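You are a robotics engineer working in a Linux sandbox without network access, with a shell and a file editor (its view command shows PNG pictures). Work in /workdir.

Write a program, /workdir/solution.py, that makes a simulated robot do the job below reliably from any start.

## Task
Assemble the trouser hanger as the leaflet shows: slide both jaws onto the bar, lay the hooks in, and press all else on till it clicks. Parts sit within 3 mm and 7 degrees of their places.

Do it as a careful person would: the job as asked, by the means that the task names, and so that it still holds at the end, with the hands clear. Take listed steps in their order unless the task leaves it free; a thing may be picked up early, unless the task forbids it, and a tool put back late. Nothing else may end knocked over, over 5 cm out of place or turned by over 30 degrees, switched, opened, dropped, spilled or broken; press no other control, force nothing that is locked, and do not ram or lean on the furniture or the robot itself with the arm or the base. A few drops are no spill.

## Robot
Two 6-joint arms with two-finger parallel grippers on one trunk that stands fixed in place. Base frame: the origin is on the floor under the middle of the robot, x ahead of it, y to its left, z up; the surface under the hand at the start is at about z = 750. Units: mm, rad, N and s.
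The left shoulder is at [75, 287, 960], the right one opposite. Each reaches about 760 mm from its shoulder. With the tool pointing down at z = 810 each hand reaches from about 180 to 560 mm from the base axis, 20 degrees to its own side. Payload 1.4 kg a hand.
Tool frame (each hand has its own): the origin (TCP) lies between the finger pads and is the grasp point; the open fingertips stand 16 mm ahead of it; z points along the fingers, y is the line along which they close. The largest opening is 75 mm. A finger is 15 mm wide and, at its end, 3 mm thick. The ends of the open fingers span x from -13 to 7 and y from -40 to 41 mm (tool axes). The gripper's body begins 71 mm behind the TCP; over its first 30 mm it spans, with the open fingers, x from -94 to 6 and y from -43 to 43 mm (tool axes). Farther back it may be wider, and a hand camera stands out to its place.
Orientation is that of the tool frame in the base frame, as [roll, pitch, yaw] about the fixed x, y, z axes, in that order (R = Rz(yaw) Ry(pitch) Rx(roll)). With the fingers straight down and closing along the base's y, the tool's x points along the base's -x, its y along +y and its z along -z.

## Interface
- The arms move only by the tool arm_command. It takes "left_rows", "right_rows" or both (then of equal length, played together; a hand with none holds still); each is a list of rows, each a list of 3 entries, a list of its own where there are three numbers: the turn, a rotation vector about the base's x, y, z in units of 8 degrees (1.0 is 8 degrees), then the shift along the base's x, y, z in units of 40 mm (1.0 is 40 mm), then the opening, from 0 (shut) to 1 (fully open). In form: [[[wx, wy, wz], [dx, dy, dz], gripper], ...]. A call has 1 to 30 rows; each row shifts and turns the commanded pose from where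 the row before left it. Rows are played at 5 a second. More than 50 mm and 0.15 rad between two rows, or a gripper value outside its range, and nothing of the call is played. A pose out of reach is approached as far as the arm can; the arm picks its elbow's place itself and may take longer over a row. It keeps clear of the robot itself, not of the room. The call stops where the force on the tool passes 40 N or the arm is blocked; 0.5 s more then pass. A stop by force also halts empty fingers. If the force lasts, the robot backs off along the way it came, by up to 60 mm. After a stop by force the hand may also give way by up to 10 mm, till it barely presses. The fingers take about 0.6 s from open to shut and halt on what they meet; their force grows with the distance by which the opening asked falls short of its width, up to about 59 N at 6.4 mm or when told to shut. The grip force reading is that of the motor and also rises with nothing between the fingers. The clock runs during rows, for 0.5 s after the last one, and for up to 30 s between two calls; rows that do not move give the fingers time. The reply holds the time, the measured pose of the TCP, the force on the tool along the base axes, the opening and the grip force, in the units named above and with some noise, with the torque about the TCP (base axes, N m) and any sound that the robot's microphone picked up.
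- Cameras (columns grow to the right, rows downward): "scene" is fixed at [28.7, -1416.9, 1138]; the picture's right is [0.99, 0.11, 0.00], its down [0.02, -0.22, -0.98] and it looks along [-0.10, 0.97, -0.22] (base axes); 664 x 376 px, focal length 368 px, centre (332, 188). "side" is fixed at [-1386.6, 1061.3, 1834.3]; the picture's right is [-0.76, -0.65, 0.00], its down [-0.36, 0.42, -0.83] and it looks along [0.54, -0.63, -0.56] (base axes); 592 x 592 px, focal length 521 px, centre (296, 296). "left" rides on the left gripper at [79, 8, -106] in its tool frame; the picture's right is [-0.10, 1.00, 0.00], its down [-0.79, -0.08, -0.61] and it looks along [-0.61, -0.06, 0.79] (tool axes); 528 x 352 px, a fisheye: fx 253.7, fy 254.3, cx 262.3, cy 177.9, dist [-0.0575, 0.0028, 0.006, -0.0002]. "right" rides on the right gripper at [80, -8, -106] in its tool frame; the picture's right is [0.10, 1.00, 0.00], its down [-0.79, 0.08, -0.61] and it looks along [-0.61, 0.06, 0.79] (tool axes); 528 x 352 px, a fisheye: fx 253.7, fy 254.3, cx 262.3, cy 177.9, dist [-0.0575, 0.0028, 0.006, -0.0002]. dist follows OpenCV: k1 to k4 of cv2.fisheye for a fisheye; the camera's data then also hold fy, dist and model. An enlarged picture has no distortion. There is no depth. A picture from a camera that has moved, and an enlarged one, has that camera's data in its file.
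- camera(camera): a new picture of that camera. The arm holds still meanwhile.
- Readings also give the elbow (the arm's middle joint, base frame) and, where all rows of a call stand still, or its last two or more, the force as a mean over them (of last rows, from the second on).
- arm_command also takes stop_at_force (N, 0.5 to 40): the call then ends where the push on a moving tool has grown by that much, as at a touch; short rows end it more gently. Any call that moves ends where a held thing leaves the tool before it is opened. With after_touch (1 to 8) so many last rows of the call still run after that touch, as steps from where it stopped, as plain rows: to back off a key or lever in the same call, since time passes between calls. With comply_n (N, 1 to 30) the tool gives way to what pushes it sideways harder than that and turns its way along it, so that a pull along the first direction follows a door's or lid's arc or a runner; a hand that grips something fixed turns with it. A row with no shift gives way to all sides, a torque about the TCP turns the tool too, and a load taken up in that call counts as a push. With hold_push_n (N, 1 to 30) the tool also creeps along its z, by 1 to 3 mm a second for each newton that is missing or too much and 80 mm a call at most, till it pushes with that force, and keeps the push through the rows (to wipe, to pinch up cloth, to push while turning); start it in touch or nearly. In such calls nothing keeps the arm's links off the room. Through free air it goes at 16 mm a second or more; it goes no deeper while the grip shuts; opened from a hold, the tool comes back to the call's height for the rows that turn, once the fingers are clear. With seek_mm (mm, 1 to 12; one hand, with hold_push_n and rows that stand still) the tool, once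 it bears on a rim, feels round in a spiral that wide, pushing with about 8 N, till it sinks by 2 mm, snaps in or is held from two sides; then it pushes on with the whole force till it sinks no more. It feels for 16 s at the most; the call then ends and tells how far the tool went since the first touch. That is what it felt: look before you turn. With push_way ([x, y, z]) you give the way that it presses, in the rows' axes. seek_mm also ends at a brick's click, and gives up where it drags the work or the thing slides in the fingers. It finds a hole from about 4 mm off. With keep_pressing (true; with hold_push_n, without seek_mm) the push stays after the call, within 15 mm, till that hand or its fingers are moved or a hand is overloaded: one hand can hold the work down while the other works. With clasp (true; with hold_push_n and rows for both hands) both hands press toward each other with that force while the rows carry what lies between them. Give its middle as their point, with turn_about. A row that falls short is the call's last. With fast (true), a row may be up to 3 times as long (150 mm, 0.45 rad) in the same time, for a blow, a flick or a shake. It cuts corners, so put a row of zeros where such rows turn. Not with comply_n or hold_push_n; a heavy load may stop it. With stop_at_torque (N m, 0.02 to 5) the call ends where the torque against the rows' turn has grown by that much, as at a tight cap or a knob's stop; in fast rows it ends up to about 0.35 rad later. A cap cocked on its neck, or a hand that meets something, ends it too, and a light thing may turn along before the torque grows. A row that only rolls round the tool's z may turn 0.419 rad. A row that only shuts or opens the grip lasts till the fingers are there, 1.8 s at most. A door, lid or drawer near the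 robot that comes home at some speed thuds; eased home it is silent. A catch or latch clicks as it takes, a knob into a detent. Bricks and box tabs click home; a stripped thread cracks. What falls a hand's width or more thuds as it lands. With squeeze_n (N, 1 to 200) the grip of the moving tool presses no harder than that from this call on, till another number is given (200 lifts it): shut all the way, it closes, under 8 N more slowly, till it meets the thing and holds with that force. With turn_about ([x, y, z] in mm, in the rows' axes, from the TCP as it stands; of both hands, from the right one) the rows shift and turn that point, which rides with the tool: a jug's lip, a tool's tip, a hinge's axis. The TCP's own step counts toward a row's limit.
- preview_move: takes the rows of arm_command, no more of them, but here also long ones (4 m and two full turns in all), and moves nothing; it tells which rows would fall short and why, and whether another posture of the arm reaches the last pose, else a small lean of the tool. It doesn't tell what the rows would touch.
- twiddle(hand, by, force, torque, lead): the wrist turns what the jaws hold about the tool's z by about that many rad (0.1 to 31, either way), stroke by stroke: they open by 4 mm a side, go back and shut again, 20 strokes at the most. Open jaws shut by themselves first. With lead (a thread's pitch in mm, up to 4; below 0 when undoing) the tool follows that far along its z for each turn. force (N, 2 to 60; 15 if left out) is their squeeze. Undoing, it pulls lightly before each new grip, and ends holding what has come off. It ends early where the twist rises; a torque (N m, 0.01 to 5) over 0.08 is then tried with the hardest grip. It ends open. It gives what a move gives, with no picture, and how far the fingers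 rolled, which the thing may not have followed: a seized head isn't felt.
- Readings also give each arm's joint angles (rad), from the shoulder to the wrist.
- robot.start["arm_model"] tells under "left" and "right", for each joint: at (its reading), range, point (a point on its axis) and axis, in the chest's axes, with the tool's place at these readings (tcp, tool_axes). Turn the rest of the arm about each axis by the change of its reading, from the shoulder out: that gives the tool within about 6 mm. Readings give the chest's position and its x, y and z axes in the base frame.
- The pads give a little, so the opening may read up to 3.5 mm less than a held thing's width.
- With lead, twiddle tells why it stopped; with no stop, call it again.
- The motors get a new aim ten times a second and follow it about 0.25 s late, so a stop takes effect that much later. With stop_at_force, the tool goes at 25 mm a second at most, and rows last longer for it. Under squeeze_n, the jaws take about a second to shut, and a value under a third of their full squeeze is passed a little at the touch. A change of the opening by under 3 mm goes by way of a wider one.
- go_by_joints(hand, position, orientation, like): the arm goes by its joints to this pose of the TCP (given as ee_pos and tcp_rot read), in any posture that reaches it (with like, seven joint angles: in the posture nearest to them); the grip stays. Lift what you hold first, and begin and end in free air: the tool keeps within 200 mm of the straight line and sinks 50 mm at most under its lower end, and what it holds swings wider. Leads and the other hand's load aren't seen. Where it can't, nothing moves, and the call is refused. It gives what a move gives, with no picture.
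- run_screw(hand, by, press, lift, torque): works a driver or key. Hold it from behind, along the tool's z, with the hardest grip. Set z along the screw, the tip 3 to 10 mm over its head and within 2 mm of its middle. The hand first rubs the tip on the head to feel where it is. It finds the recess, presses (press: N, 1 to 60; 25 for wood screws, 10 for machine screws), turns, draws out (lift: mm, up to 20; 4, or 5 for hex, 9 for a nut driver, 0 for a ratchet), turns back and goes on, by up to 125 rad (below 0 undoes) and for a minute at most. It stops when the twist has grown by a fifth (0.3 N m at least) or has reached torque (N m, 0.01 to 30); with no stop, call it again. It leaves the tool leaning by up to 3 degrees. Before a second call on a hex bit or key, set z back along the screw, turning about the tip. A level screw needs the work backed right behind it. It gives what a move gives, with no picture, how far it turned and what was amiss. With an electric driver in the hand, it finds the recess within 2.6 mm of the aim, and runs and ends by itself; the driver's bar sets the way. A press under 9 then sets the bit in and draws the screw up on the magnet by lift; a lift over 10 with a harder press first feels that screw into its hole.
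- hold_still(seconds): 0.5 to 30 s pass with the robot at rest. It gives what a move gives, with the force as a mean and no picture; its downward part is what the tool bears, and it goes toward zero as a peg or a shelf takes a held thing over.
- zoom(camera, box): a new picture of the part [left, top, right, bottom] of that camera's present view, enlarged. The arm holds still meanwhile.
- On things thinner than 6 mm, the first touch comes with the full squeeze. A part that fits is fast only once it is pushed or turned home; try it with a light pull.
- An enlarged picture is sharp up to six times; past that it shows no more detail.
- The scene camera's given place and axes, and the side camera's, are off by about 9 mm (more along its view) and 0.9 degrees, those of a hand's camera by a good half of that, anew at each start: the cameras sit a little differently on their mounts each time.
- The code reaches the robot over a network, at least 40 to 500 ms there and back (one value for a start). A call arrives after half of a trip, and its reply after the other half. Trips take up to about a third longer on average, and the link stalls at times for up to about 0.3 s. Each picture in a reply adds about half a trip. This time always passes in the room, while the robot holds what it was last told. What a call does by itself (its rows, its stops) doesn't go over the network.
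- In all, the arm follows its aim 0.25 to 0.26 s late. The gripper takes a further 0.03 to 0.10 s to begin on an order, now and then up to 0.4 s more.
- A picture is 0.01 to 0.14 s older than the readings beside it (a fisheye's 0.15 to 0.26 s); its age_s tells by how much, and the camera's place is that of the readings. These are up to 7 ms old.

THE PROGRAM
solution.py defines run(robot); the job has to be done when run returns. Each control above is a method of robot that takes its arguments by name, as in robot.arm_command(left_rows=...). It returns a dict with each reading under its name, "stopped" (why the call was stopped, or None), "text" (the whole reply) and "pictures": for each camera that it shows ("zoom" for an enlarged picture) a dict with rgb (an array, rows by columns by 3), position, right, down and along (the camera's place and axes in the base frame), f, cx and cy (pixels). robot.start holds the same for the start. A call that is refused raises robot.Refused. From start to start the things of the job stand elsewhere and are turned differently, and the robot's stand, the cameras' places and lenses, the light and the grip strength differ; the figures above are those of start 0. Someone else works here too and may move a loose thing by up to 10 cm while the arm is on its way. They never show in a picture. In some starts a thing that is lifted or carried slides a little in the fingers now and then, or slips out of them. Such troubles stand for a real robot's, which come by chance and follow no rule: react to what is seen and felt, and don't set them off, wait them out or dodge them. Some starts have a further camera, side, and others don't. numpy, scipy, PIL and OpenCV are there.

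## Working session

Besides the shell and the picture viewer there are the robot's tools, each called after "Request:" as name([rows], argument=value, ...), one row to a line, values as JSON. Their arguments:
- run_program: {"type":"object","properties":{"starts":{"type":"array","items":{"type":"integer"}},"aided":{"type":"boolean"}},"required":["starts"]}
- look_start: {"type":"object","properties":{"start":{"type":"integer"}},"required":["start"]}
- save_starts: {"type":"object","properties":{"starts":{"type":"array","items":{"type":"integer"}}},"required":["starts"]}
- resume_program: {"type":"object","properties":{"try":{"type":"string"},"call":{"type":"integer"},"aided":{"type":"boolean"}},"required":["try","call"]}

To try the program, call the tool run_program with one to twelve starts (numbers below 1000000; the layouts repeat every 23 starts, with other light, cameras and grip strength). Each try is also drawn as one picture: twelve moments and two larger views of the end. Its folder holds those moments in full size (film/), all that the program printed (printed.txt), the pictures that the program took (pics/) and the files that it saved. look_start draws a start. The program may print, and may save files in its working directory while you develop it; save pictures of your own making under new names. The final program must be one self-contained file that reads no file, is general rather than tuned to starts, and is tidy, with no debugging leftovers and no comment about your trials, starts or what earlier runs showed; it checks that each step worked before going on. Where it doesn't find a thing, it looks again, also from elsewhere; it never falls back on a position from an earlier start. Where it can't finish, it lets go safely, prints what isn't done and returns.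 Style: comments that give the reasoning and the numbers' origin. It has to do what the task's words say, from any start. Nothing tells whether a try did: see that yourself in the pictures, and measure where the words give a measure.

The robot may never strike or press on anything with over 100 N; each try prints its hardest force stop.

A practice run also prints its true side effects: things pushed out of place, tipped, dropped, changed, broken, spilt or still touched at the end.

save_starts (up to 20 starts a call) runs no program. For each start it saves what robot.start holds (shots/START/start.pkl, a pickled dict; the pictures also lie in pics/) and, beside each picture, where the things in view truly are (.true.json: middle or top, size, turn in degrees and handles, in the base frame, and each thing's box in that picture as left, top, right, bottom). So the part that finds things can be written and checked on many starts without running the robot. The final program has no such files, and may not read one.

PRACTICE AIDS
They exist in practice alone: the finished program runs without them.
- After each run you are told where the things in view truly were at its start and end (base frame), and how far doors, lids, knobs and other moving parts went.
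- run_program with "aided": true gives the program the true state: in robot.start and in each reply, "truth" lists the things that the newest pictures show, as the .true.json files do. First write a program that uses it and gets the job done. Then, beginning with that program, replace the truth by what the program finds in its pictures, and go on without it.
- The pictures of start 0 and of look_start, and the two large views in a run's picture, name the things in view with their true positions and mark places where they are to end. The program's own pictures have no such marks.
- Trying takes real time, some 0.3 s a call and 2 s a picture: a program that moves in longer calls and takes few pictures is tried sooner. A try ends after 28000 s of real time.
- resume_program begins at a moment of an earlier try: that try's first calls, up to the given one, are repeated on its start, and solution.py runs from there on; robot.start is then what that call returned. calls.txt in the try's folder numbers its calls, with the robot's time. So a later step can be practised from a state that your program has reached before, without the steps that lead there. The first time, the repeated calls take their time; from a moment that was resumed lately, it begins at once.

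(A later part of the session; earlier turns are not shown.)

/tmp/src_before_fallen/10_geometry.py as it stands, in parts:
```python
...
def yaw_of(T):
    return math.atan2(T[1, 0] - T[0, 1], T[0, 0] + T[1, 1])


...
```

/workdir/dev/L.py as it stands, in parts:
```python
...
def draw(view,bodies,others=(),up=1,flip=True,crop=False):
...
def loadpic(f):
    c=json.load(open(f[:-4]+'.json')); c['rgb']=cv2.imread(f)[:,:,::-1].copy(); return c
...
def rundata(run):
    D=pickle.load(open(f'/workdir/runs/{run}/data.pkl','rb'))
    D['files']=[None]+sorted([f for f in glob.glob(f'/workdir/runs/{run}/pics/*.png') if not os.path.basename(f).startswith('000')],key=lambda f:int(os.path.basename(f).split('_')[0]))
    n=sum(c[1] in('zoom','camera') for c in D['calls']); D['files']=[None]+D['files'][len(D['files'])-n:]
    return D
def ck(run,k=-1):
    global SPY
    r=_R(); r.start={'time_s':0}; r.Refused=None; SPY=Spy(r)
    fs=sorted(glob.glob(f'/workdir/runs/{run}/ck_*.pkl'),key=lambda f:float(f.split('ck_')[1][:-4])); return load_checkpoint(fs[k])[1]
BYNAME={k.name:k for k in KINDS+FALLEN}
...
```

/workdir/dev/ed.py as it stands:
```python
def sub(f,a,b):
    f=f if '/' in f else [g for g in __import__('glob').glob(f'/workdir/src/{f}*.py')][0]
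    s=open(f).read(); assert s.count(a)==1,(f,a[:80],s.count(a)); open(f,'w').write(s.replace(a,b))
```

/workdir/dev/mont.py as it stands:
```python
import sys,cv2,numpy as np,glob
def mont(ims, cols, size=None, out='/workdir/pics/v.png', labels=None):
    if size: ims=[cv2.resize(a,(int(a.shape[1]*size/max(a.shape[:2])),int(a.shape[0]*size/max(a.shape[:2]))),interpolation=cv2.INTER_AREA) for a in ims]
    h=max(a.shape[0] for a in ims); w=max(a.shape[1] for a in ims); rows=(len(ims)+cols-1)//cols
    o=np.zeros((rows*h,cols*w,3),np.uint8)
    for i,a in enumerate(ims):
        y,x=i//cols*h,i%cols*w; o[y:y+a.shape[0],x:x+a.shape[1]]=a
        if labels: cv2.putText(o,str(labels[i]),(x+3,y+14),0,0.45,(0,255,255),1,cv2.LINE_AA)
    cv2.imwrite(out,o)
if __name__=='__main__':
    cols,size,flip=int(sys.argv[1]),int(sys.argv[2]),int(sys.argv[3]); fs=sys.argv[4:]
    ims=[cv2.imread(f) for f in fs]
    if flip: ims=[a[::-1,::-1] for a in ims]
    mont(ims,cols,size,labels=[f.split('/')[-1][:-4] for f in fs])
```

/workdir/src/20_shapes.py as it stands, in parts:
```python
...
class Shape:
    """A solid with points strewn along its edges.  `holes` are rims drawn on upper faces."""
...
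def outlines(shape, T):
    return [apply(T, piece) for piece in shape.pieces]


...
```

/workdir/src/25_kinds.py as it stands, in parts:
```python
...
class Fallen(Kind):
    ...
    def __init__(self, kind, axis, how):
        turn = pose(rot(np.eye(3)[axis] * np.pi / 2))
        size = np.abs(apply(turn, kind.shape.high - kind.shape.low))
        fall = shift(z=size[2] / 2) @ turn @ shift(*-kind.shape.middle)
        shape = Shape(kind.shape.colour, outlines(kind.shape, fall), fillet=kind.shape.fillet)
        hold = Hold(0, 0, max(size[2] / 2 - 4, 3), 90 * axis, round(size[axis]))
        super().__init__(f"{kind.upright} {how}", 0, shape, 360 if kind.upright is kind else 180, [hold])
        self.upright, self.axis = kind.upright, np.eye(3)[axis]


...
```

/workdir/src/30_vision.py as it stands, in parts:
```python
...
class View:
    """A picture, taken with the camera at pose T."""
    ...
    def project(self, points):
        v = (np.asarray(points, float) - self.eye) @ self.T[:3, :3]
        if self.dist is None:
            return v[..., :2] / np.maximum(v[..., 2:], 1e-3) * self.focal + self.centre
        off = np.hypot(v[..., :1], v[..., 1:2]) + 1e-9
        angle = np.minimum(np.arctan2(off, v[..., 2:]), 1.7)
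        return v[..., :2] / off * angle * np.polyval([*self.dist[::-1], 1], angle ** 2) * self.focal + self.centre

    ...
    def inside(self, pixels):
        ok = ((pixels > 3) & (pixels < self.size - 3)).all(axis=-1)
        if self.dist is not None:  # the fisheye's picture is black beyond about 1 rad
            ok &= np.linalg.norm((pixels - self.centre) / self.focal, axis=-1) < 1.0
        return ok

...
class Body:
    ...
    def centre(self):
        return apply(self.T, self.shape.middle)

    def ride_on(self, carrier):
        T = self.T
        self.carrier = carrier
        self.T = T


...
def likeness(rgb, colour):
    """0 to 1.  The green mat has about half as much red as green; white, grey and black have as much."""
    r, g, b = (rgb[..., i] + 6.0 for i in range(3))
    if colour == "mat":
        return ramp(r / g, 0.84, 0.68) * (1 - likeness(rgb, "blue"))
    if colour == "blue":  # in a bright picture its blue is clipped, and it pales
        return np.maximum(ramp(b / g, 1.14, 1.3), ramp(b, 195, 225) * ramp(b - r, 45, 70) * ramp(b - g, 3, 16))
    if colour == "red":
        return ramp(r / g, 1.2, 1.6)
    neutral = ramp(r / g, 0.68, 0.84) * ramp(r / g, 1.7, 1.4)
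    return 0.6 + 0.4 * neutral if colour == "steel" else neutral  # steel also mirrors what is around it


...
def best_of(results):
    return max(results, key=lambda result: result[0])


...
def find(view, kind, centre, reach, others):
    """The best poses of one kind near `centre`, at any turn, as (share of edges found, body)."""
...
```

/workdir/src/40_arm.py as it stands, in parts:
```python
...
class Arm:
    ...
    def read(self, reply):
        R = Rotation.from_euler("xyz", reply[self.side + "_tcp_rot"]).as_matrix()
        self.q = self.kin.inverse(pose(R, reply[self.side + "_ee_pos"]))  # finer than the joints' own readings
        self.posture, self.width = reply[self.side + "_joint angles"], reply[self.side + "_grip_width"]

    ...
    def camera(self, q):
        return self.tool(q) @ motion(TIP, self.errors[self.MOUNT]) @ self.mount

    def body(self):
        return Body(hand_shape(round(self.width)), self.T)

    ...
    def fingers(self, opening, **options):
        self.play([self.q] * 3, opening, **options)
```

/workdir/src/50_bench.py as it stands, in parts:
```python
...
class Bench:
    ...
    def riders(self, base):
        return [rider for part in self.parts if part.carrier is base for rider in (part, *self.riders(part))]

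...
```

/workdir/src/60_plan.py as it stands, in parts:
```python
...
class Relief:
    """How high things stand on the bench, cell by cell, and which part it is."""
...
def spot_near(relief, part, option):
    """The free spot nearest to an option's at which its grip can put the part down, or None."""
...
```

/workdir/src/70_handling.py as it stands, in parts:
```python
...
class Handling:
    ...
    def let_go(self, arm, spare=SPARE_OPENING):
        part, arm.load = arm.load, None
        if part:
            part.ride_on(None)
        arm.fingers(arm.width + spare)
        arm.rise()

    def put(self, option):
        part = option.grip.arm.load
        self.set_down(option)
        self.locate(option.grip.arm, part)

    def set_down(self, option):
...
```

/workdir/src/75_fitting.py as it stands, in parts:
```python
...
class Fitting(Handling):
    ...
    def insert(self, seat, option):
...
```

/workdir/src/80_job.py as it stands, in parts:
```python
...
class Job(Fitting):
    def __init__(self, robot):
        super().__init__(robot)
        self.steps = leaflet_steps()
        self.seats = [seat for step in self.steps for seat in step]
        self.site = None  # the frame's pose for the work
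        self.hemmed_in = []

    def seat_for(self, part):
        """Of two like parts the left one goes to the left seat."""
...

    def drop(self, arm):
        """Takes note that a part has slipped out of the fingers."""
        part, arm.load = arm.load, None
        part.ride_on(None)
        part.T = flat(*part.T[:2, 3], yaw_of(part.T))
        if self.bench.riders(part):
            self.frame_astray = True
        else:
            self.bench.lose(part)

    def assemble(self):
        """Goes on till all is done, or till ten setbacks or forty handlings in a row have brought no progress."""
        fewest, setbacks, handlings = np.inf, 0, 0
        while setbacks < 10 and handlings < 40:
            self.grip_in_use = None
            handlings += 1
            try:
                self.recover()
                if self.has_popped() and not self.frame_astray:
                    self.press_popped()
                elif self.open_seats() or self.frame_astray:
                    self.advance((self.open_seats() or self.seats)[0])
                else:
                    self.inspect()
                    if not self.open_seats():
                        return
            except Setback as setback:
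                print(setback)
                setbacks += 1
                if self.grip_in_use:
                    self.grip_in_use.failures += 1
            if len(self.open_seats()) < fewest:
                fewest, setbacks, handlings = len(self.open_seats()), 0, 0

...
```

```bash
cd /workdir; cat dev/lg; echo; grep -v -E "CHECKPOINT|   fit" runs/029_start54/log.txt | cut -c1-230 | awk 'NR<=12'; echo ...; grep -v -E "CHECKPOINT" runs/029_start54/log.txt | cut -c1-170 | tail -32
```

```text
#!/bin/bash
grep "^\[[0-9]* p" /workdir/runs/$1/log.txt | grep -v "CHECKPOINT\|==== \|set_aside\|   part " | sed 's/hold([^)]*) //; s/ [0-9]*s\]/]/; s/  */ /g; s/\[ /[/g' | cut -c1-130 | awk -F'[][ ]' -v a=${2:-0} -v b=${3:-99999} '$2>=a && $2<=b'

[482 p0 616s] ==== advance jaw on the right
[482 p0 616s] >> look_for spring
[493 p9 620s] comb []
[502 p16 642s] comb []
[512 p24 667s] comb []
[562 p48 752s] SETBACK the spring is not to be found
[562 p48 752s] ==== advance jaw on the right
[562 p48 752s] >> look_for spring
[575 p57 762s] comb []
[584 p64 783s] comb []
[594 p72 806s] comb []
[649 p101 893s] SETBACK the spring is not to be found
...
[1284 p380 1825s] RIM
[1284 p380 1825s] entered [-2.6   0.71  2.86]
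[1307 p386 1847s] aligned [0.4  1.59 6.8 ]
[1313 p386 1854s] entered [-0.06 -1.81  1.63]
[1314 p386 1857s] pressed 4 [-0.74 -1.85  0.05]
[1315 p386 1859s] pressed 10 [-0.74 -1.43 -0.75]
[1316 p386 1861s] pressed 14 [-1.28 -1.19 -0.75]
[1319 p387 1865s] sits end stop on the left 0.85 [ 0.17 -0.19  0.26] [ 0.32 -0.21  1.04]
[1319 p387 1865s] ==== advance end stop on the left
[1319 p387 1865s] >> press_on end stop on the left
[1322 p388 1872s] jaw [-114.95    1.     -0.24] 0.05 0.75
[1323 p389 1872s] sits end stop on the left 0.91 [ 0.05  0.7  -0.14] [0.73 0.27 0.92]
[1335 p390 1888s] REPLY {'heard': 'snap'} 
[1335 p390 1888s] pushed 8 [-0.64 -0.46 -1.03]
[1336 p390 1890s] ==== advance end stop on the right
[1336 p390 1890s] >> pick end stop <right hold(0, 0, 5, 90, 20) lean 10 cost 2.7 at [ 548. -158.] -111>
[1343 p393 1902s]    fit locate end stop 0.93/148 [ 1.62 -0.26 -1.96] [ 0.1  0.7 -0.4]
[1345 p394 1905s]    fit locate end stop 0.92/150 [ 1.46  0.12 -1.66] [ 0.   0.7 -0.1]
[1359 p395 1922s]    fit refit end stop 0.83/112 [-0.4  -0.16 -0.3 ] [-0.7 -3.1  0.8]
[1359 p395 1922s] >> insert end stop on the right <right hold(0, 0, 5, 90, 20) lean 10 cost 0.6 at [379. -90.] -90>
[1364 p397 1929s]    fit sight_hanger frame 0.83/793 [-2.04 -0.25 -1.55] [-0.3 -0.5  0.3]
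[1364 p397 1929s]    fit sight_jaw jaw 0.68/307 [ 0.5   0.2  -0.26] [ 0.5  0.3 -0.1]
[1364 p397 1929s]    fit sight_hanger frame 0.83/808 [-0.07  0.01 -1.6 ] [-0.3 -0.5 -0. ]
[1364 p397 1929s] jaw [116.95  -0.16  -0.2 ] -0.07 0.68
[1367 p399 1932s]    fit sight_hanger frame 0.94/501 [ 0.13  0.28 -1.73] [ 0.1 -0.5 -0.3]
[1370 p400 1935s]    fit sight_hanger frame 0.96/531 [-0.39 -0.19 -1.88] [ 0.1 -0.5  0.2]
[1370 p400 1935s] aligned [-0.57  1.25 10.64]
[1372 p400 1938s] entered [ 1.5  -1.08  5.21]
[1373 p401 1938s]    fit sight_hanger frame 0.89/535 [ 0.11  0.18 -2.12] [-0.  -0.5  0.2]
[1377 p402 1942s]    fit sight_hanger frame 0.93/532 [-0.33 -0.23 -2.27] [ 0.2 -0.5 -0.2]
[1381 p403 1946s]    fit sight_hanger frame 0.73/539 [-1.88  0.41 -1.55] [ 0.3 -1.5 -0.2]
[1381 p403 1946s]    fit sight_hanger jaw 0.89/320 [ 2.45 -0.01 -0.03] [0.1 0.  0.3]
```

```bash
cd /workdir && grep -v -E "CHECKPOINT" runs/028_start49/log.txt | cut -c1-200 | awk '/advance end stop on the right/{exit} {print}'
```

```text
[732 p0 996s] ==== advance end stop on the left
[732 p0 996s] >> reexamine end stop on the left
[735 p1 1001s]    fit sight_hanger frame 0.61/837 [ 0.25 -0.77 -0.71] [ 1.  -0.5  0.6]
[735 p1 1001s]    fit sits end stop 0.11/167 [0.13 0.62 0.2 ] [-0.4  0.2  0.2]
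[735 p1 1001s] sits end stop on the left 0.8 [1.13 1.2  6.3 ] [ 4.   21.55 -2.77]
[735 p1 1001s] ==== advance end stop on the left
[735 p1 1001s] >> look_for end stop
[748 p12 1006s] comb [(np.float64(0.75), 'end stop', True, array([373., 218., 761.])), (np.float64(0.75), 'end stop', True, array([373., 218., 761.]))]
[748 p12 1006s] ==== advance end stop on the left
[748 p12 1006s] >> set_aside end stop
[748 p12 1006s] SETBACK no way to move the end stop
[748 p12 1006s] ==== advance end stop on the left
[748 p12 1006s] >> look_for end stop
[761 p23 1030s] comb [(np.float64(0.86), 'end stop on end', True, array([372., 217., 761.])), (np.float64(0.75), 'end stop', True, array([372., 217., 761.])), (np.float64(0.75), 'end stop', True, arra
[761 p23 1030s] ==== advance end stop on the left
[761 p23 1030s] >> move_frame
[761 p23 1030s] >> pick frame <left hold(-68, 0, 3, 90, 16) lean 0 cost 0.9 at [379.  67.] -87>
[766 p26 1062s]    fit sight_hanger jaw 0.00/93 [-0.07 -0.   -0.  ] [ 0. -0. -0.]
[775 p28 1076s]    fit refit frame 0.59/99 [-0.59  0.22  0.06] [-0.1  0.3  0.5]
[775 p28 1076s]    fit refit frame 0.60/98 [0.74 0.15 0.34] [-0.8 -0.1  0.6]
[775 p28 1076s] >> set_down <left hold(-68, 0, 3, 90, 16) lean 0 cost 1.0 at [350.   0.] -80>
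[786 p31 1091s]    fit sight_hanger jaw 0.00/96 [-0.12  0.   -0.  ] [ 0. -0. -0.]
[786 p31 1091s] ==== advance end stop on the left
[786 p31 1091s] >> turn_up end stop on end
[786 p31 1091s] >> pick end stop on end <left hold(0.0, 0.0, 4.0, 90.0, 20.0) lean -38 cost 4.0 at [372. 211.] -87>
[791 p34 1096s]    fit locate end stop on end 0.06/181 [ 0.08  0.07 -0.05] [-0.  -0.   0.3]
[791 p34 1096s] SETBACK the end stop on end is no longer where it was
[791 p34 1096s] ==== advance end stop on the left
[791 p34 1096s] >> look_for end stop
[804 p45 1103s] comb [(np.float64(0.85), 'end stop', False, array([322., 149., 757.])), (np.float64(0.84), 'end stop', False, array([322., 149., 757.])), (np.float64(0.81), 'end stop', False, array([3
[804 p45 1103s] ==== advance end stop on the left
[804 p45 1103s] >> pick end stop <left hold(0, 0, 5, 90, 20) lean 10 cost 0.7 at [322. 149.] 99>
[809 p48 1134s]    fit locate end stop 0.59/172 [ 3.27 -0.14  6.04] [-0.2 -0.4 -2.9]
[811 p49 1138s]    fit locate end stop 0.59/170 [ 2.77 -0.53  4.93] [-1.1  0.1 -2.8]
[821 p50 1151s]    fit refit end stop 0.40/107 [-0.32 -0.15  0.04] [-0.9 -0.4  0.6]
[821 p50 1151s]    fit refit end stop 0.52/118 [ 2.36 -0.77  2.41] [1.6 0.6 2.2]
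[821 p50 1151s] SETBACK the end stop has slipped
[822 p50 1153s] >> set_down <left hold(0, 0, 5, 90, 20) lean 10 cost 0.0 at [292. 149.] 99>
[834 p52 1168s]    fit locate end stop 0.60/173 [-0.17 -0.1  -0.47] [-1.3  0.3  2.1]
[834 p52 1168s] ==== advance end stop on the left
[834 p52 1168s] >> pick end stop <left hold(0, 0, 5, 90, 20) lean 0 cost 0.2 at [290. 148.] 101>
[838 p54 1172s]    fit locate end stop 0.55/171 [-0.84  0.27 -2.56] [-0.3  0.   0.8]
[840 p55 1175s]    fit locate end stop 0.55/172 [-0.05 -0.35 -1.14] [-0.2 -0.   0. ]
[850 p56 1188s]    fit refit end stop 0.51/110 [-0.63 -0.12  0.04] [0.5 0.  0.8]
[850 p56 1188s]    fit refit end stop 0.44/95 [ 0.58 -0.24 -0.31] [ 0.5 -1.2  0.8]
[850 p56 1188s] >> insert end stop on the left <left hold(0, 0, 5, 90, 20) lean 0 cost 0.2 at [321. 156.] 99>
[855 p59 1192s] jaw [-116.62    0.26   -0.15] -0.24 0.81
[856 p60 1192s]    fit refit end stop 0.58/110 [-0.06 -0.01 -0.07] [0.1 0.8 0.1]
[856 p60 1192s]    fit refit end stop 0.51/90 [ 0.34  0.32 -1.71] [2.5 6.3 1.9]
[858 p61 1196s]    fit refit end stop 0.53/110 [0.01 0.05 0.  ] [ 0.1  0.2 -0. ]
[858 p61 1196s]    fit refit end stop 0.56/90 [-0.21 -0.53 -0.83] [0.2 5.7 0.1]
[862 p62 1201s]    fit refit end stop 0.57/106 [ 0.11 -0.05 -0.05] [ 0.2  0.  -0.6]
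[862 p62 1201s]    fit refit end stop 0.67/87 [ 0.53 -0.22 -1.39] [ 1.5  3.6 -1.9]
[866 p64 1204s] aligned [ 0.48  0.92 10.19]
[871 p64 1211s] entered [-1.53 -0.53  6.24]
[876 p66 1215s]    fit refit end stop 0.55/90 [-0.9   0.04 -0.12] [ 0.3  1.7 -0.5]
[880 p67 1220s]    fit sight_hanger frame 0.68/342 [-0.37  0.69  0.35] [-0.8  0.1 -0.6]
[880 p67 1220s]    fit sight_hanger jaw 0.58/253 [-0.02 -0.03 -0.01] [0.1 0.  0.1]
[880 p67 1220s]    fit refit end stop 0.64/82 [ 0.01 -0.07 -0.05] [-0.1  0.4  0. ]
[884 p68 1224s]    fit sight_hanger frame 0.66/346 [-0.13 -0.04  0.41] [-0.5  0.4 -0.1]
[884 p68 1224s]    fit sight_hanger jaw 0.58/260 [-0.08 -0.08 -0.01] [0.1 0.  0.1]
[884 p68 1224s]    fit refit end stop 0.64/82 [ 0.04 -0.02 -0.03] [ 0.   0.2 -0.2]
[884 p68 1224s] aligned [0.79 0.4  5.43]
[889 p68 1232s] entered [ 0.8  -0.03  4.66]
[889 p68 1232s] RIM
[889 p68 1232s] entered [ 0.77 -0.03  4.7 ]
[890 p69 1232s]    fit sight_hanger frame 0.70/344 [ 0.19 -0.11  0.03] [-0.6 -0.   0. ]
[890 p69 1232s]    fit sight_hanger jaw 0.58/256 [ 0.02 -0.04 -0.01] [0.1 0.  0.1]
[890 p69 1232s]    fit refit end stop 0.64/84 [-0.05  0.01 -0.01] [-0.3 -0.  -0.3]
[890 p69 1232s]    fit refit end stop 0.72/83 [ 1.13  0.25 -1.59] [-0.8  1.6  1.5]
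[895 p70 1237s]    fit sight_hanger frame 0.66/349 [-0.62  0.65  0.62] [-0.2  0.5 -0. ]
[895 p70 1237s]    fit sight_hanger jaw 0.60/260 [-0.19 -0.08 -0.02] [0.1 0.  0.2]
[898 p71 1240s]    fit sight_hanger frame 0.68/353 [ 0.5  -0.31  0.61] [-0.2  0.5 -0. ]
[898 p71 1240s]    fit sight_hanger jaw 0.64/284 [-0.01 -0.23 -0.03] [0.3 0.  0.1]
[898 p71 1240s]    fit refit end stop 0.67/83 [ 0.08 -0.08 -0.04] [ 0.3 -0.2  0.2]
[898 p71 1240s] aligned [0.68 0.88 6.65]
[904 p71 1249s] entered [-0.75  0.56  4.45]
[904 p71 1249s] RIM
[904 p71 1249s] entered [-0.91  0.56  4.7 ]
[909 p73 1254s]    fit refit end stop 0.62/87 [ 0.06  0.02 -0.07] [0.2 0.9 0. ]
[909 p73 1254s]    fit refit end stop 0.67/85 [ 0.64 -0.28 -1.78] [ 1.1  1.2 -2.7]
[913 p74 1258s]    fit refit end stop 0.61/86 [ 0.   -0.06 -0.02] [ 0.3 -0.1  0.4]
[913 p74 1258s]    fit refit end stop 0.69/81 [-0.06 -0.35 -0.97] [ 1.3 -1.1 -2.6]
[915 p75 1260s]    fit refit end stop 0.58/87 [-0.04  0.01 -0.02] [-0.  -0.   0.5]
[915 p75 1260s]    fit refit end stop 0.64/82 [-0.03 -0.17 -1.86] [ 1.2  0.7 -2.2]
[915 p75 1260s] aligned [-0.09  0.94  6.5 ]
[921 p75 1269s] entered [-0.8   0.65  5.75]
[921 p75 1269s] RIM
[921 p75 1269s] entered [-0.15  0.59  4.7 ]
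[922 p76 1269s]    fit refit end stop 0.62/87 [ 0.2   0.08 -0.01] [ 0.2 -0.1 -0.2]
[922 p76 1269s]    fit refit end stop 0.66/80 [ 0.69  0.13 -1.38] [0.6 0.5 0.3]
[927 p77 1275s]    fit refit end stop 0.65/88 [ 0.03  0.04 -0.04] [-0.1  0.2 -0.4]
[927 p77 1275s]    fit refit end stop 0.64/82 [ 0.41 -0.26 -1.51] [ 0.9  0.2 -2.9]
[931 p78 1279s]    fit refit end stop 0.60/83 [ 0.02 -0.06 -0.02] [ 0.3 -0.1  0.1]
[931 p78 1279s]    fit refit end stop 0.68/78 [ 0.39 -0.36 -1.45] [ 1.5 -0.3 -2.5]
[935 p79 1283s]    fit refit end stop 0.60/89 [ 0.06  0.06 -0.03] [-0.2  0.4  0.4]
[935 p79 1283s]    fit refit end stop 0.67/87 [ 0.01  0.11 -0.86] [-0.9 -0.1 -0.4]
[939 p80 1287s]    fit refit end stop 0.56/79 [ 0.4  -0.05  0.02] [ 0.2 -0.8  0.2]
[939 p80 1287s]    fit refit end stop 0.62/78 [-0.04 -0.18 -0.38] [ 0.7 -2.5 -1.4]
[943 p81 1292s]    fit refit end stop 0.63/88 [-0.47 -0.06 -0.07] [ 0.4 -0.1 -0.6]
[943 p81 1292s]    fit refit end stop 0.62/80 [-0.31 -0.08 -0.58] [ 0.2 -2.6 -0.5]
[946 p81 1296s] aligned [2.25 0.72 6.5 ]
[953 p81 1306s] entered [ 0.53 -0.47  4.31]
[953 p81 1306s] RIM
[953 p81 1306s] entered [ 0.29 -0.44  4.7 ]
[954 p82 1306s]    fit refit end stop 0.68/90 [ 0.05  0.09 -0.03] [-0.5  0.1 -0.4]
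[954 p82 1306s]    fit refit end stop 0.66/88 [-0.3  -0.17 -0.65] [-0.5 -0.3 -3.9]
[958 p83 1310s]    fit refit end stop 0.58/86 [-0.07 -0.13 -0.01] [0.1 0.  0.2]
[958 p83 1310s]    fit refit end stop 0.64/82 [ 0.44  0.18 -1.46] [ 1.2 -0.1 -2.6]
[961 p84 1313s]    fit refit end stop 0.68/84 [ 0.09  0.05 -0.02] [0.2 0.2 0.2]
[961 p84 1313s] aligned [0.56 1.57 5.8 ]
[967 p84 1322s] entered [0.18 1.27 4.93]
[967 p84 1322s] RIM
[967 p84 1322s] entered [0.32 1.26 4.7 ]
[968 p85 1322s]    fit refit end stop 0.59/84 [ 0.08  0.03 -0.04] [ 0.2 -0.1  0. ]
[968 p85 1322s]    fit refit end stop 0.69/79 [ 0.64  0.06 -1.53] [0.5 0.1 0.6]
[973 p86 1327s]    fit refit end stop 0.67/90 [-0.02 -0.   -0.05] [-0.3  0.2 -0.3]
[973 p86 1327s]    fit refit end stop 0.63/89 [-0.6  -0.15 -0.42] [-0.5  1.4 -2.8]
[975 p87 1329s]    fit refit end stop 0.66/86 [ 0.14  0.12 -0.05] [-0.3  0.1  0.3]
[975 p87 1329s]    fit refit end stop 0.70/85 [ 0.26  0.13 -1.13] [-0.3 -0.7  0.3]
[975 p87 1329s] aligned [0.86 0.2  6.28]
[981 p87 1338s] entered [-0.27 -0.81  4.59]
[981 p87 1338s] RIM
[981 p87 1338s] SETBACK the end stop on the left does not go in
[982 p87 1340s] >> set_down <left hold(0, 0, 5, 90, 20) lean 0 cost 0.0 at [290. 148.] 101>
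[996 p89 1359s]    fit locate end stop 0.61/172 [-1.27  0.17  0.65] [ 1.3 -0.   0.6]
[996 p89 1359s] ==== advance end stop on the left
[996 p89 1359s] >> pick end stop <left hold(0, 0, 5, 90, 20) lean -10 cost 0.4 at [284. 154.] 102>
[1000 p91 1362s]    fit locate end stop 0.60/129 [-1.5  -0.18  1.87] [ 0.4  0.1 -2.4]
[1002 p92 1366s]    fit locate end stop 0.52/140 [ 0.2   0.08 -1.69] [ 0.1 -0.   0. ]
[1002 p92 1366s] SETBACK the end stop is no longer where it was
[1004 p92 1369s] ==== advance end stop on the left
[1004 p92 1369s] >> look_for end stop
[1008 p94 1373s] ==== advance end stop on the left
[1008 p94 1373s] >> turn_up end stop on end
[1008 p94 1373s] >> pick end stop on end <right hold(0.0, 0.0, 4.0, 90.0, 20.0) lean 45 cost 6.7 at [284. 155.] -78>
[1017 p98 1393s]    fit locate end stop on end 0.91/100 [-2.09  0.04 -0.43] [-0.1 -0.4 -2.7]
[1028 p99 1407s] >> set_down <right hold(0.0, 0.0, 4.0, 90.0, 20.0) lean 45 cost 8.4 at [ 479. -157.] -60>
[1039 p101 1425s] ==== advance end stop on the left
[1039 p101 1425s] >> look_for end stop
[1043 p103 1432s] ==== advance end stop on the left
[1043 p103 1432s] >> set_aside end stop
[1043 p103 1432s] >> pick end stop <right hold(0, 0, 5, 90, 20) lean 28 cost 4.1 at [ 593. -113.] -126>
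[1047 p105 1438s]    fit locate end stop 0.88/154 [ 1.25 -0.26 -1.08] [ 0.3 -0.  -0.1]
[1049 p106 1441s]    fit locate end stop 0.96/158 [ 1.24 -0.2  -1.02] [ 0.3  1.  -0.2]
[1057 p107 1451s]    fit refit end stop 0.92/120 [-1.69 -0.03  0.21] [-0.3 -0.8 -0.2]
[1057 p107 1451s] >> set_down <right hold(0, 0, 5, 90, 20) lean 28 cost 2.6 at [425. 100.] -150>
[1067 p109 1466s] ==== advance end stop on the left
[1067 p109 1466s] >> pick end stop <left hold(0, 0, 5, 90, 20) lean 0 cost 0.9 at [420.  99.] -149>
[1083 p113 1494s] >> insert end stop on the left <left hold(0, 0, 5, 90, 20) lean 0 cost 0.8 at [320. 156.] 100>
[1088 p116 1501s] jaw [-116.71    0.17   -0.08] -0.15 0.81
[1098 p120 1513s] aligned [ 0.75  0.24 10.01]
[1103 p120 1519s] entered [-1.92 -1.99  5.02]
[1104 p121 1519s]    fit sight_hanger frame 0.77/331 [-0.29 -1.4  -0.49] [0.4 0.1 0.7]
[1108 p122 1524s] aligned [0.63 0.65 6.46]
[1112 p122 1529s] entered [-1.42 -1.48  2.47]
[1113 p122 1531s] pressed 4 [-1.86 -1.22  2.37]
[1113 p122 1531s] RIM
[1113 p122 1531s] entered [-2.47 -1.11  3.37]
[1128 p126 1546s] aligned [0.76 0.28 6.22]
[1137 p126 1558s] entered [-0.9  -1.83  0.8 ]
[1138 p126 1560s] pressed 4 [-1.15 -1.92 -0.16]
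[1139 p126 1563s] pressed 10 [-0.97 -1.94 -0.56]
[1140 p126 1565s] pressed 14 [-1.14 -1.61 -0.56]
[1143 p127 1569s] sits end stop on the left 0.9 [-0.3   0.05  0.27] [ 0.69 -0.07 -0.81]
[1143 p127 1569s] ==== advance end stop on the left
[1143 p127 1569s] >> press_on end stop on the left
[1146 p128 1575s]    fit sight_hanger jaw 0.65/207 [-0.33  0.08  0.01] [ 0.1 -0.  -0.4]
[1146 p128 1575s]    fit sight_hanger jaw 0.66/206 [-0.17  0.08  0.01] [ 0.1 -0.  -0. ]
[1146 p128 1575s] jaw [-115.87    0.47   -0.1 ] -0.33 0.8
[1147 p129 1575s] sits end stop on the left 0.9 [-0.09 -0.03  0.39] [ 1.18  0.58 -0.83]
[1160 p130 1593s] REPLY {'heard': 'snap'} 
[1160 p130 1593s] pushed 8 [-0.64 -0.11 -0.21]
```

```bash
cd /workdir && cat > dev/ins <<'E'
#!/bin/bash
# usage: ins "end stop" RUN...
k=$1; shift
for r in "$@"; do grep "^\[[0-9]* p" /workdir/runs/$r/log.txt | grep -v "CHECKPOINT\|   fit\|   part \| jaw \[" | sed 's/hold([^)]*) //; s/^\[\([0-9]*\) p[0-9]* [0-9]*s\]/\1/; s/  */ /g; s/\[ /[/g; s/ \]/]/g' | awk -v k="$k" -v r=$r '/>> insert/{on=index($0,"insert " k)>0; if(on) printf "\n%s ", substr(r,10)} /==== advance/{if(index($0,k)==0)on=0} />> pick/{on=0} on&&!/====/{ if(!/>> insert/)$1=""; printf "%s;",$0}' | sed "s/REPLY {'heard': '\([a-z]*\)'}/\1/g; s/aligned/al/g; s/entered/en/g; s/pressed/pr/g; s/ on the / /g; s/\([0-9]\.[0-9]\)[0-9]/\1/g; s/>> insert //; s/cost [0-9.]* //"; done; echo
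E
chmod +x dev/ins; dev/ins "end stop" 027_start48 029_start54; dev/ins "end stop" 028_start49 | tail -1; sed -n '/def stop_shape/,/^def /p' src/20_shapes.py;  sed -n '/def frame_shape/,/^def /p' src/20_shapes.py
```

```text
48 796 end stop left <left lean 0 at [405. 90.] 88>; al [0.5 0.4 9.7]; en [-0.6 -0.9 6.3]; al [0.6 0.9 6.6]; en [-0.4 -1.3 1.2]; pr 4 [-0.6 -1.6 -1.3]; pr 10 [-0.2 -1.6 -1.5]; pr 14 [-0.4 -1.5 -1.5]; sits end stop left 0.9 [-0.1 -0.0 0.2] [0.1 -0.5 0.2]; >> press_on end stop left; sits end stop left 0.9 [0.2 -0.2 0.8] [0.9 -0.3 0.1]; snap;
48 869 end stop right <right lean 0 at [396. -220.] -92>; al [-0.4 1.1 10.3]; en [-0.0 -1.2 6.5]; al [-0.5 0.9 6.5]; en [-0.2 -0.6 2.3]; pr 4 [-0.6 -1.0 0.4]; pr 10 [-0.3 -1.0 0.2]; pr 14 [0.3 -0.4 0.2]; sits end stop right 0.9 [0.1 -0.5 0.6] [1.0 0.7 -4.]; >> press_on end stop right; sits end stop right 0.9 [-0.6 0.4 0.1] [0.8 0.2 -3.1]; snap; pushed 8 [0.5 -0.5 -0.5];
54 1245 end stop left <left lean 10 at [385. 222.] 89>; al [0.3 0.3 9.1]; en [-0.2 -2.2 5.3]; al [0.4 0.9 6.1]; en [0.1 -1.4 2.5]; pr 4 [-1.4 0.5 1.8]; RIM; en [-2.6 0.7 2.8]; al [0.4 1.5 6.8]; en [-0.0 -1.8 1.6]; pr 4 [-0.7 -1.8 0.0]; pr 10 [-0.7 -1.4 -0.7]; pr 14 [-1.2 -1.1 -0.7]; sits end stop left 0.8 [0.1 -0.1 0.2] [0.3 -0.2 1.0]; >> press_on end stop left; sits end stop left 0.9 [0.0 0.7 -0.1] [0.7 0.2 0.9]; snap; pushed 8 [-0.6 -0.4 -1.0];
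54 1359 end stop right <right lean 10 at [379. -90.] -90>; al [-0.5 1.2 10.6]; en [1.5 -1.0 5.2];
49 1176 end stop right <right lean 0 at [376. -148.] -79>; al [-0.5 1.2 10.7]; en [0.6 -1.5 5.6]; al [0.1 0.9 6.1]; en [1.5 -2.0 1.4]; pr 4 [1.0 -2.1 -0.3]; pr 10 [1.1 -2.0 -0.5]; pr 14 [1.3 -1.8 -0.5]; sits end stop right 0.9 [-0.0 -0.0 0.1] [-0.1 0.5 -0.2]; >> press_on end stop right; sits end stop right 0.9 [-0.1 0.0 0.3] [0.7 0.5 -0.2]; snap; pushed 8 [0.5 0.3 -0.7];
def stop_shape():
    legs = pair(box(-8, 8, 6.4, 9.8, 2, 9) + rect(-8, 8, 8, 9.8, 0), axis=1)
    return Shape("grey", [box(-8, 8, -9.8, 9.8, 9, 14.3)] + legs, fillet=0.3)


def pad_shape():
def frame_shape():
    top, floor = 11.83, 2.35
    hub = pair(prism([(7.35, -20), (14.09, -20), (51.9, -8.03), (51.9, 8.03), (14.09, 13), (7.35, 13)], 0, top))
    slot = [box(-7.35, 7.35, -20, 8.33, 0, floor), box(-7.35, 7.35, 8.33, 14.08, 0, top)]
    neck = (pair(box(7.34, 14.09, 13, 22.35, 0, top)) + pair(box(3.86, 14.09, 22.35, 44.07, 0, top))
            + pair(box(14.09, 17, 41.15, 44.07, 0, top)) + [box(-7.34, 7.34, 14.08, 44.07, 0, floor)])
    bar = (pair(box(51.9, 90, -8.03, 8.03, 2.3, 9.7))
           + pair(box(90, 160, -6.04, 6.04, 3.55, 8.53) + [(166, y, z) for y in (-3.3, 3.3) for z in (4.8, 7.2)]))
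    post = [circle(0, 0, 2.5, floor) + circle(0, 0, 2.5, 16.5) + circle(0, 0, 1.74, 19.05)]
    return Shape("white", hub + slot + neck + bar + post, pair(circle(155, 0, 2.5, 8.53)), fillet=0.28)


def large_hook_shape():
```

```bash
cd /workdir && cat dev/ov.py; python3 dev/ov.py 3 520 029_start54 1 3 4 10 11 18
```

```text
exec(open('/workdir/dev/L.py').read())
ims=[];lab=[]
for a in sys.argv[3:]:
    if 'start' in a: D=rundata(a)
    else: ims.append(overlay(D,int(a))); lab.append(a)
mont(ims,int(sys.argv[1]),int(sys.argv[2]),labels=lab)
```

View /workdir/pics/v.png

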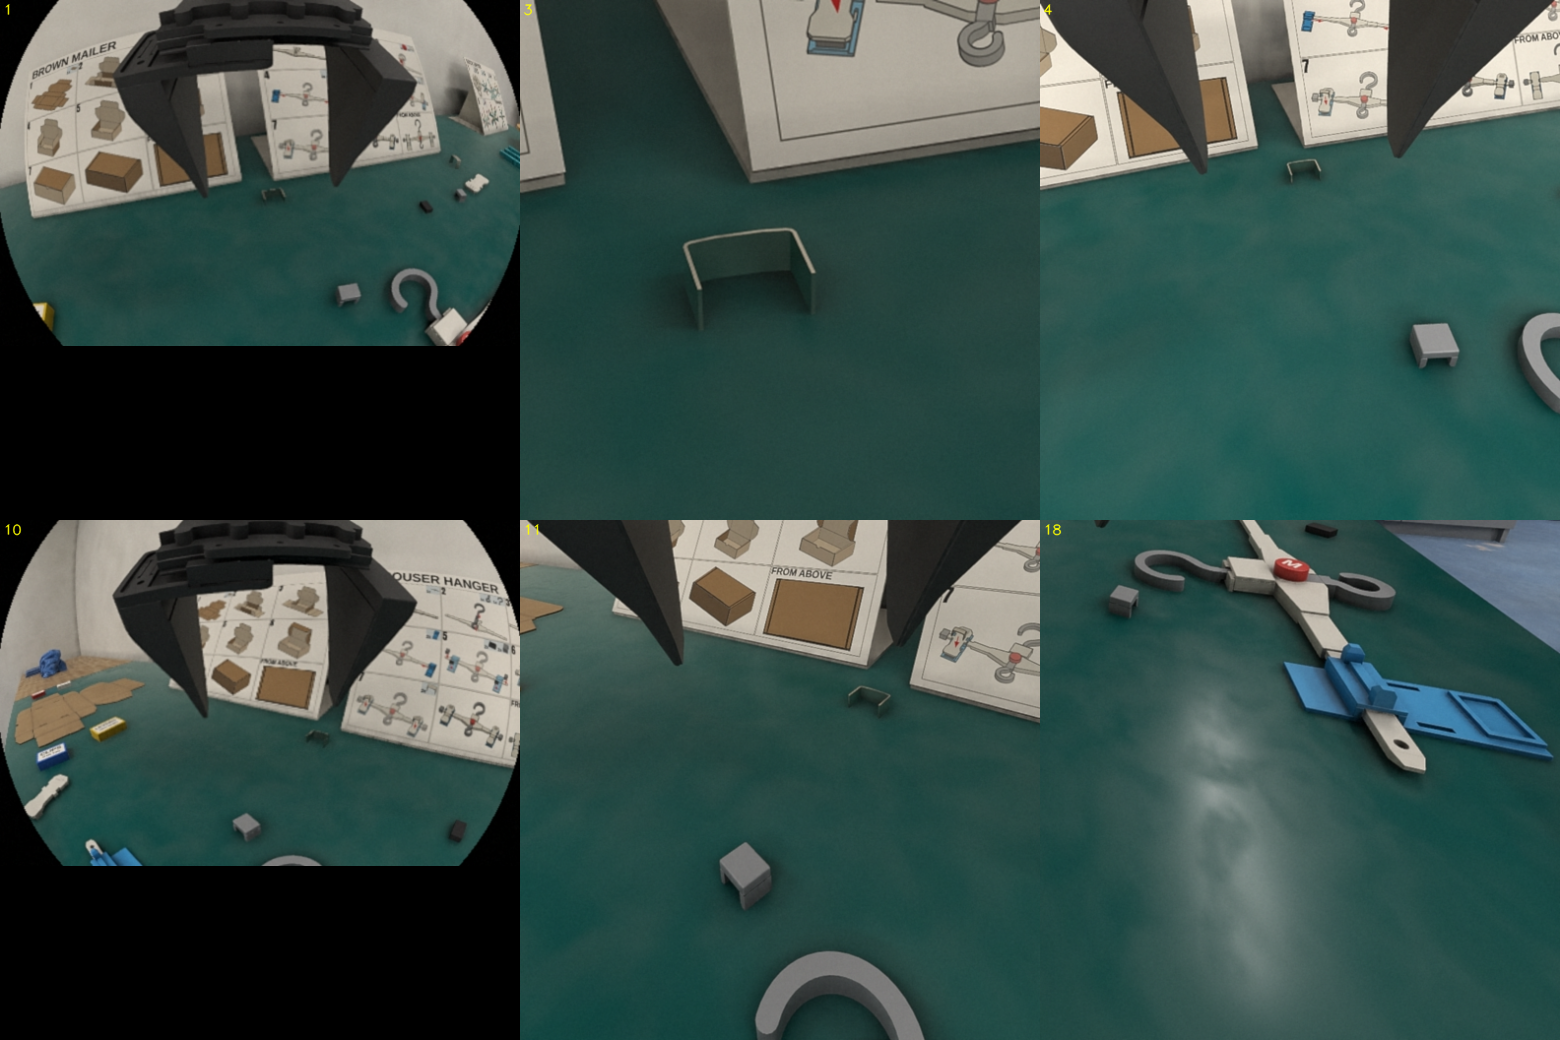

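```bash
cd /workdir && cat > dev/t_sp.py <<'E'
exec(open('/workdir/dev/L.py').read())
D=rundata('029_start54'); job=ck('029_start54',0); arm=job.arms[0]
calls=[c for c in D['calls']]
def view_of(pic):
    n=0
    for c in calls:
        if c[1] in('arm_command','go_by_joints') : arm.read(c[4])
        if c[1] in('zoom','camera'):
            n+=1
            if n==pic: return View(loadpic(D['files'][pic]),arm.camera(arm.q))
k=BYNAME['spring on end']; ims=[]
for pic in (3,5,6,7,8,9,12,13,14,15,16):
    v=view_of(pic)
    if not v.inside(v.project(np.array([677,150,756.]))): continue
    _h=has_its_shade
    has_its_shade=lambda *a:True
    r=find(v,k,np.array([677,150,756.]),20,[arm.body()])
    has_its_shade=_h
    print(pic,[(round(s,2),b.centre.round(),round(np.degrees(yaw_of(b.T))),has_its_shade(v,b,[arm.body()])) for s,b in r])
    if r: ims.append(draw(v,[best_of(r)[1]],up=2,crop=True))
mont(ims,3,400)
E
OMP_NUM_THREADS=1 python3 dev/t_sp.py; sed -n '/def spring_shape/,/^def /p' src/20_shapes.py; sed -n '1,/def frame_shape/p' src/20_shapes.py | head -120
```

```text
3 [(np.float64(0.96), array([682., 138., 756.]), 83, np.False_), (np.float64(0.67), array([682., 138., 756.]), -99, np.False_)]
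5 []
6 [(np.float64(0.96), array([682., 138., 756.]), 83, np.False_), (np.float64(0.68), array([682., 138., 756.]), -99, np.False_)]
7 [(np.float64(0.96), array([682., 138., 756.]), 83, np.False_)]
9 [(np.float64(0.94), array([683., 138., 756.]), 83, np.False_)]
12 []
13 [(np.float64(0.82), array([683., 139., 758.]), 82, np.False_)]
14 [(np.float64(0.84), array([682., 139., 758.]), 82, np.False_)]
15 [(np.float64(0.85), array([682., 139., 758.]), 82, np.False_)]
16 [(np.float64(0.84), array([682., 139., 758.]), 82, np.False_)]
def spring_shape():
    outer = [(14.3, 0), (14.3, 17.4), (13.6, 19.5), (6.8, 20.8), (0, 20.85)]
    inner = [(13.1, 0), (13.1, 16.9), (12.7, 18.4), (6.7, 19.6), (0, 19.65)]
    return Shape("steel", [piece for k in range(4) for piece in pair(
        [(x, y, z) for x, z in outer[k:k + 2] + inner[k:k + 2] for y in (-6, 6)])])


def cover_shape():
# --------------------------------------------------------------------------------------
# Shapes: every part is a union of convex pieces, each given by its corners
# --------------------------------------------------------------------------------------

def rect(x0, x1, y0, y1, z):
    return [(x0, y0, z), (x1, y0, z), (x1, y1, z), (x0, y1, z)]


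def box(x0, x1, y0, y1, z0, z1):
    return rect(x0, x1, y0, y1, z0) + rect(x0, x1, y0, y1, z1)


def prism(outline, z0, z1):
    return [(x, y, z) for z in (z0, z1) for x, y in outline]


def circle(x, y, radius, z, corners=16):
    return [(x + radius * math.cos(a), y + radius * math.sin(a), z)
            for a in np.arange(corners) * 2 * np.pi / corners]


def arc(y, radius, first_degree, last_degree, count):
    return [(radius * math.cos(a), y + radius * math.sin(a))
            for a in np.radians(np.linspace(first_degree, last_degree, count))]


def pair(points, axis=0):
    """A piece and its mirror image."""
    return [np.array(points, float), np.array(points, float) * np.where(np.arange(3) == axis, -1, 1)]


def band(line, width, height):
    """The pieces of a bent band with round ends."""
    line = np.array(line, float)
    side = unit(np.gradient(line, axis=0))[:, ::-1] * [1, -1] * width / 2
    return ([prism([*(line + side)[k:k + 2], *(line - side)[k:k + 2]], 0, height) for k in range(len(line) - 1)]
            + [circle(*end, width / 2, 0) + circle(*end, width / 2, height) for end in line[[0, -1]]])


class Shape:
    """A solid with points strewn along its edges.  `holes` are rims drawn on upper faces."""

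    def __init__(self, colour, pieces, holes=(), fillet=0.0, spacing=1.0):
        self.colour, self.fillet = colour, fillet
        self.pieces = [np.array(p, float) for p in pieces]
        self.corners = np.vstack(self.pieces)
        self.low, self.high = self.corners.min(axis=0), self.corners.max(axis=0)
        self.middle = (self.low + self.high) / 2
        self.radius = np.linalg.norm(self.corners - self.middle, axis=1).max()
        planes, edges = [], []
        for piece in self.pieces:
            hull = ConvexHull(piece)
            planes.append(np.unique(hull.equations.round(5), axis=0))
            for i, neighbours in enumerate(hull.neighbors):
                for j in neighbours[neighbours > i]:
                    n1, n2 = hull.equations[i, :3], hull.equations[j, :3]
                    if n1 @ n2 < 0.9995:
                        edges.append((*piece[np.intersect1d(hull.simplices[i], hull.simplices[j])], n1, n2, False))
        for hole in map(np.array, holes):
            edges += [(a, b, UP, unit(hole.mean(axis=0) - (a + b) / 2), True)
                      for a, b in zip(hole, np.roll(hole, 1, axis=0))]
        self.planes = np.vstack(planes).astype(np.float32)
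        self.first_plane = np.cumsum([0] + [len(p) for p in planes[:-1]])
        samples = []
        for a, b, n1, n2, is_hole in edges:
            count = max(1, round(np.linalg.norm(b - a) / spacing))
            samples += [(*(a + (b - a) * (k + 0.5) / count), *(b - a), *n1, *n2, is_hole) for k in range(count)]
        points, along, n1, n2, is_hole = np.split(np.array(samples), [3, 6, 9, 12], axis=1)
        # Where a face runs on into a neighbouring piece there is no edge to be seen.
        cosine = np.sum(n1 * n2, axis=1, keepdims=True)
        real = np.ones(len(points), bool)
        for face, other in ((n1, n2), (n2, n1)):
            real &= self.distance(points + 0.2 * unit(other - cosine * face) - 0.1 * face) > 0
        real |= is_hole[:, 0] > 0
        self.points, self.along, self.n1, self.n2, self.cosine = (
            a[real] for a in (points, unit(along), n1, n2, cosine))

    def distance(self, points):
        """A lower bound of each point's distance from the solid; negative inside."""
        height = points.astype(np.float32) @ self.planes[:, :3].T + self.planes[:, 3]
        return np.maximum.reduceat(height, self.first_plane, axis=1).min(axis=1)

    def hides(self, points, eye, grow):
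        """Whether the solid, grown by `grow`, cuts the line from each point to the eye."""
        height = points.astype(np.float32) @ self.planes[:, :3].T + (self.planes[:, 3] - np.float32(grow))
        rate = (eye - points).astype(np.float32) @ self.planes[:, :3].T
        rate[np.abs(rate) < 1e-9] = 1e-9
        cut = -height / rate
        enter = np.maximum.reduceat(np.where(rate < 0, cut, 0), self.first_plane, axis=1)
        leave = np.minimum.reduceat(np.where(rate > 0, cut, 1), self.first_plane, axis=1)
        return (np.maximum(enter, 0) < leave).any(axis=1)

    def edges(self, eye):
        """Edge points that face the eye, with their outward direction across the line of sight."""
        sight = unit(eye - self.points)
        f1, f2 = np.sum(sight * self.n1, axis=1), np.sum(sight * self.n2, axis=1)
        across = np.cross(sight, self.along)
        length = np.linalg.norm(across, axis=1, keepdims=True) + 1e-9
        corner = (self.n1 + self.n2) / (1 + self.cosine)
        across *= np.where(np.sum(across * corner, axis=1, keepdims=True) < 0, -1, 1) / length
        outline = np.minimum(f1, f2) < 0
        rounded = self.points + self.fillet * (np.where(outline[:, None], across, unit(corner)) - corner)
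        keep = (np.maximum(f1, f2) > 0) & (outline | (self.cosine[:, 0] < 0.85)) & (length[:, 0] > 0.3)
        return [a[keep] for a in (self.points, rounded, across, self.along, outline)]


def outlines(shape, T):
    return [apply(T, piece) for piece in shape.pieces]


# All sizes below were measured by fitting the pieces to enlarged pictures of the parts.  Each part has the
# axes that the frame has in the finished hanger (x along the bar, y towards the large hook), and z = 0 where
# it stands on the bench.

def frame_shape():
```

```bash
cd /workdir && python3 - <<'E'
import sys; sys.path.insert(0,'dev')
from ed import sub
sub('25','''        shape = Shape(kind.shape.colour, outlines(kind.shape, fall), fillet=kind.shape.fillet)
''','''        colour = kind.shape.colour.replace("steel", "mirror")  # upright steel faces show nothing but the mat
        shape = Shape(colour, outlines(kind.shape, fall), fillet=kind.shape.fillet)
''')
sub('30','''    return 0.6 + 0.4 * neutral if colour == "steel" else neutral  # steel also mirrors what is around it''',
'''    return 0.6 + 0.4 * neutral if colour in ("steel", "mirror") else neutral  # these show what is around them''')
sub('80','''            if part:
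                arm.fingers(0)
            if part and arm.width < 3:
                self.drop(arm)
            elif part:
                self.put(spot_near(Relief(self.bench, [part] + self.bench.riders(part)), part, arm.take) or arm.take)
''','''            if part:
                arm.fingers(0)
                if arm.width > 3:
                    relief = Relief(self.bench, [part] + self.bench.riders(part))
                    self.set_down(spot_near(relief, part, arm.take) or arm.take)
                arm.load = None
                self.mislay(part)
''')
sub('80','''    def drop(self, arm):
        """Takes note that a part has slipped out of the fingers."""
        part, arm.load = arm.load, None
        part.ride_on(None)
''','''    def mislay(self, part):
        """Has a part searched for that may have slipped or fallen."""
        part.ride_on(None)
''')
sub('80','''            except Setback as setback:
                print(setback)
                setbacks += 1''','''            except (Setback, self.refused) as setback:
                print(setback)
                setbacks += 1''')
sub('80','''        self.hemmed_in = []
''','''        self.hemmed_in = []
        self.refused = robot.Refused
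''')
E
grep -n "drop(" src/*.py; ls runs/026_start47/film; python3 -c "
from PIL import Image
im=Image.open('runs/026_start47/film.png'); print(im.size)"
```

```text
00_0s.png
01_46s.png
02_82s.png
03_142s.png
04_227s.png
05_315s.png
06_493s.png
07_641s.png
08_789s.png
09_972s.png
10_1136s.png
11_1396s.png
(1280, 1000)
```

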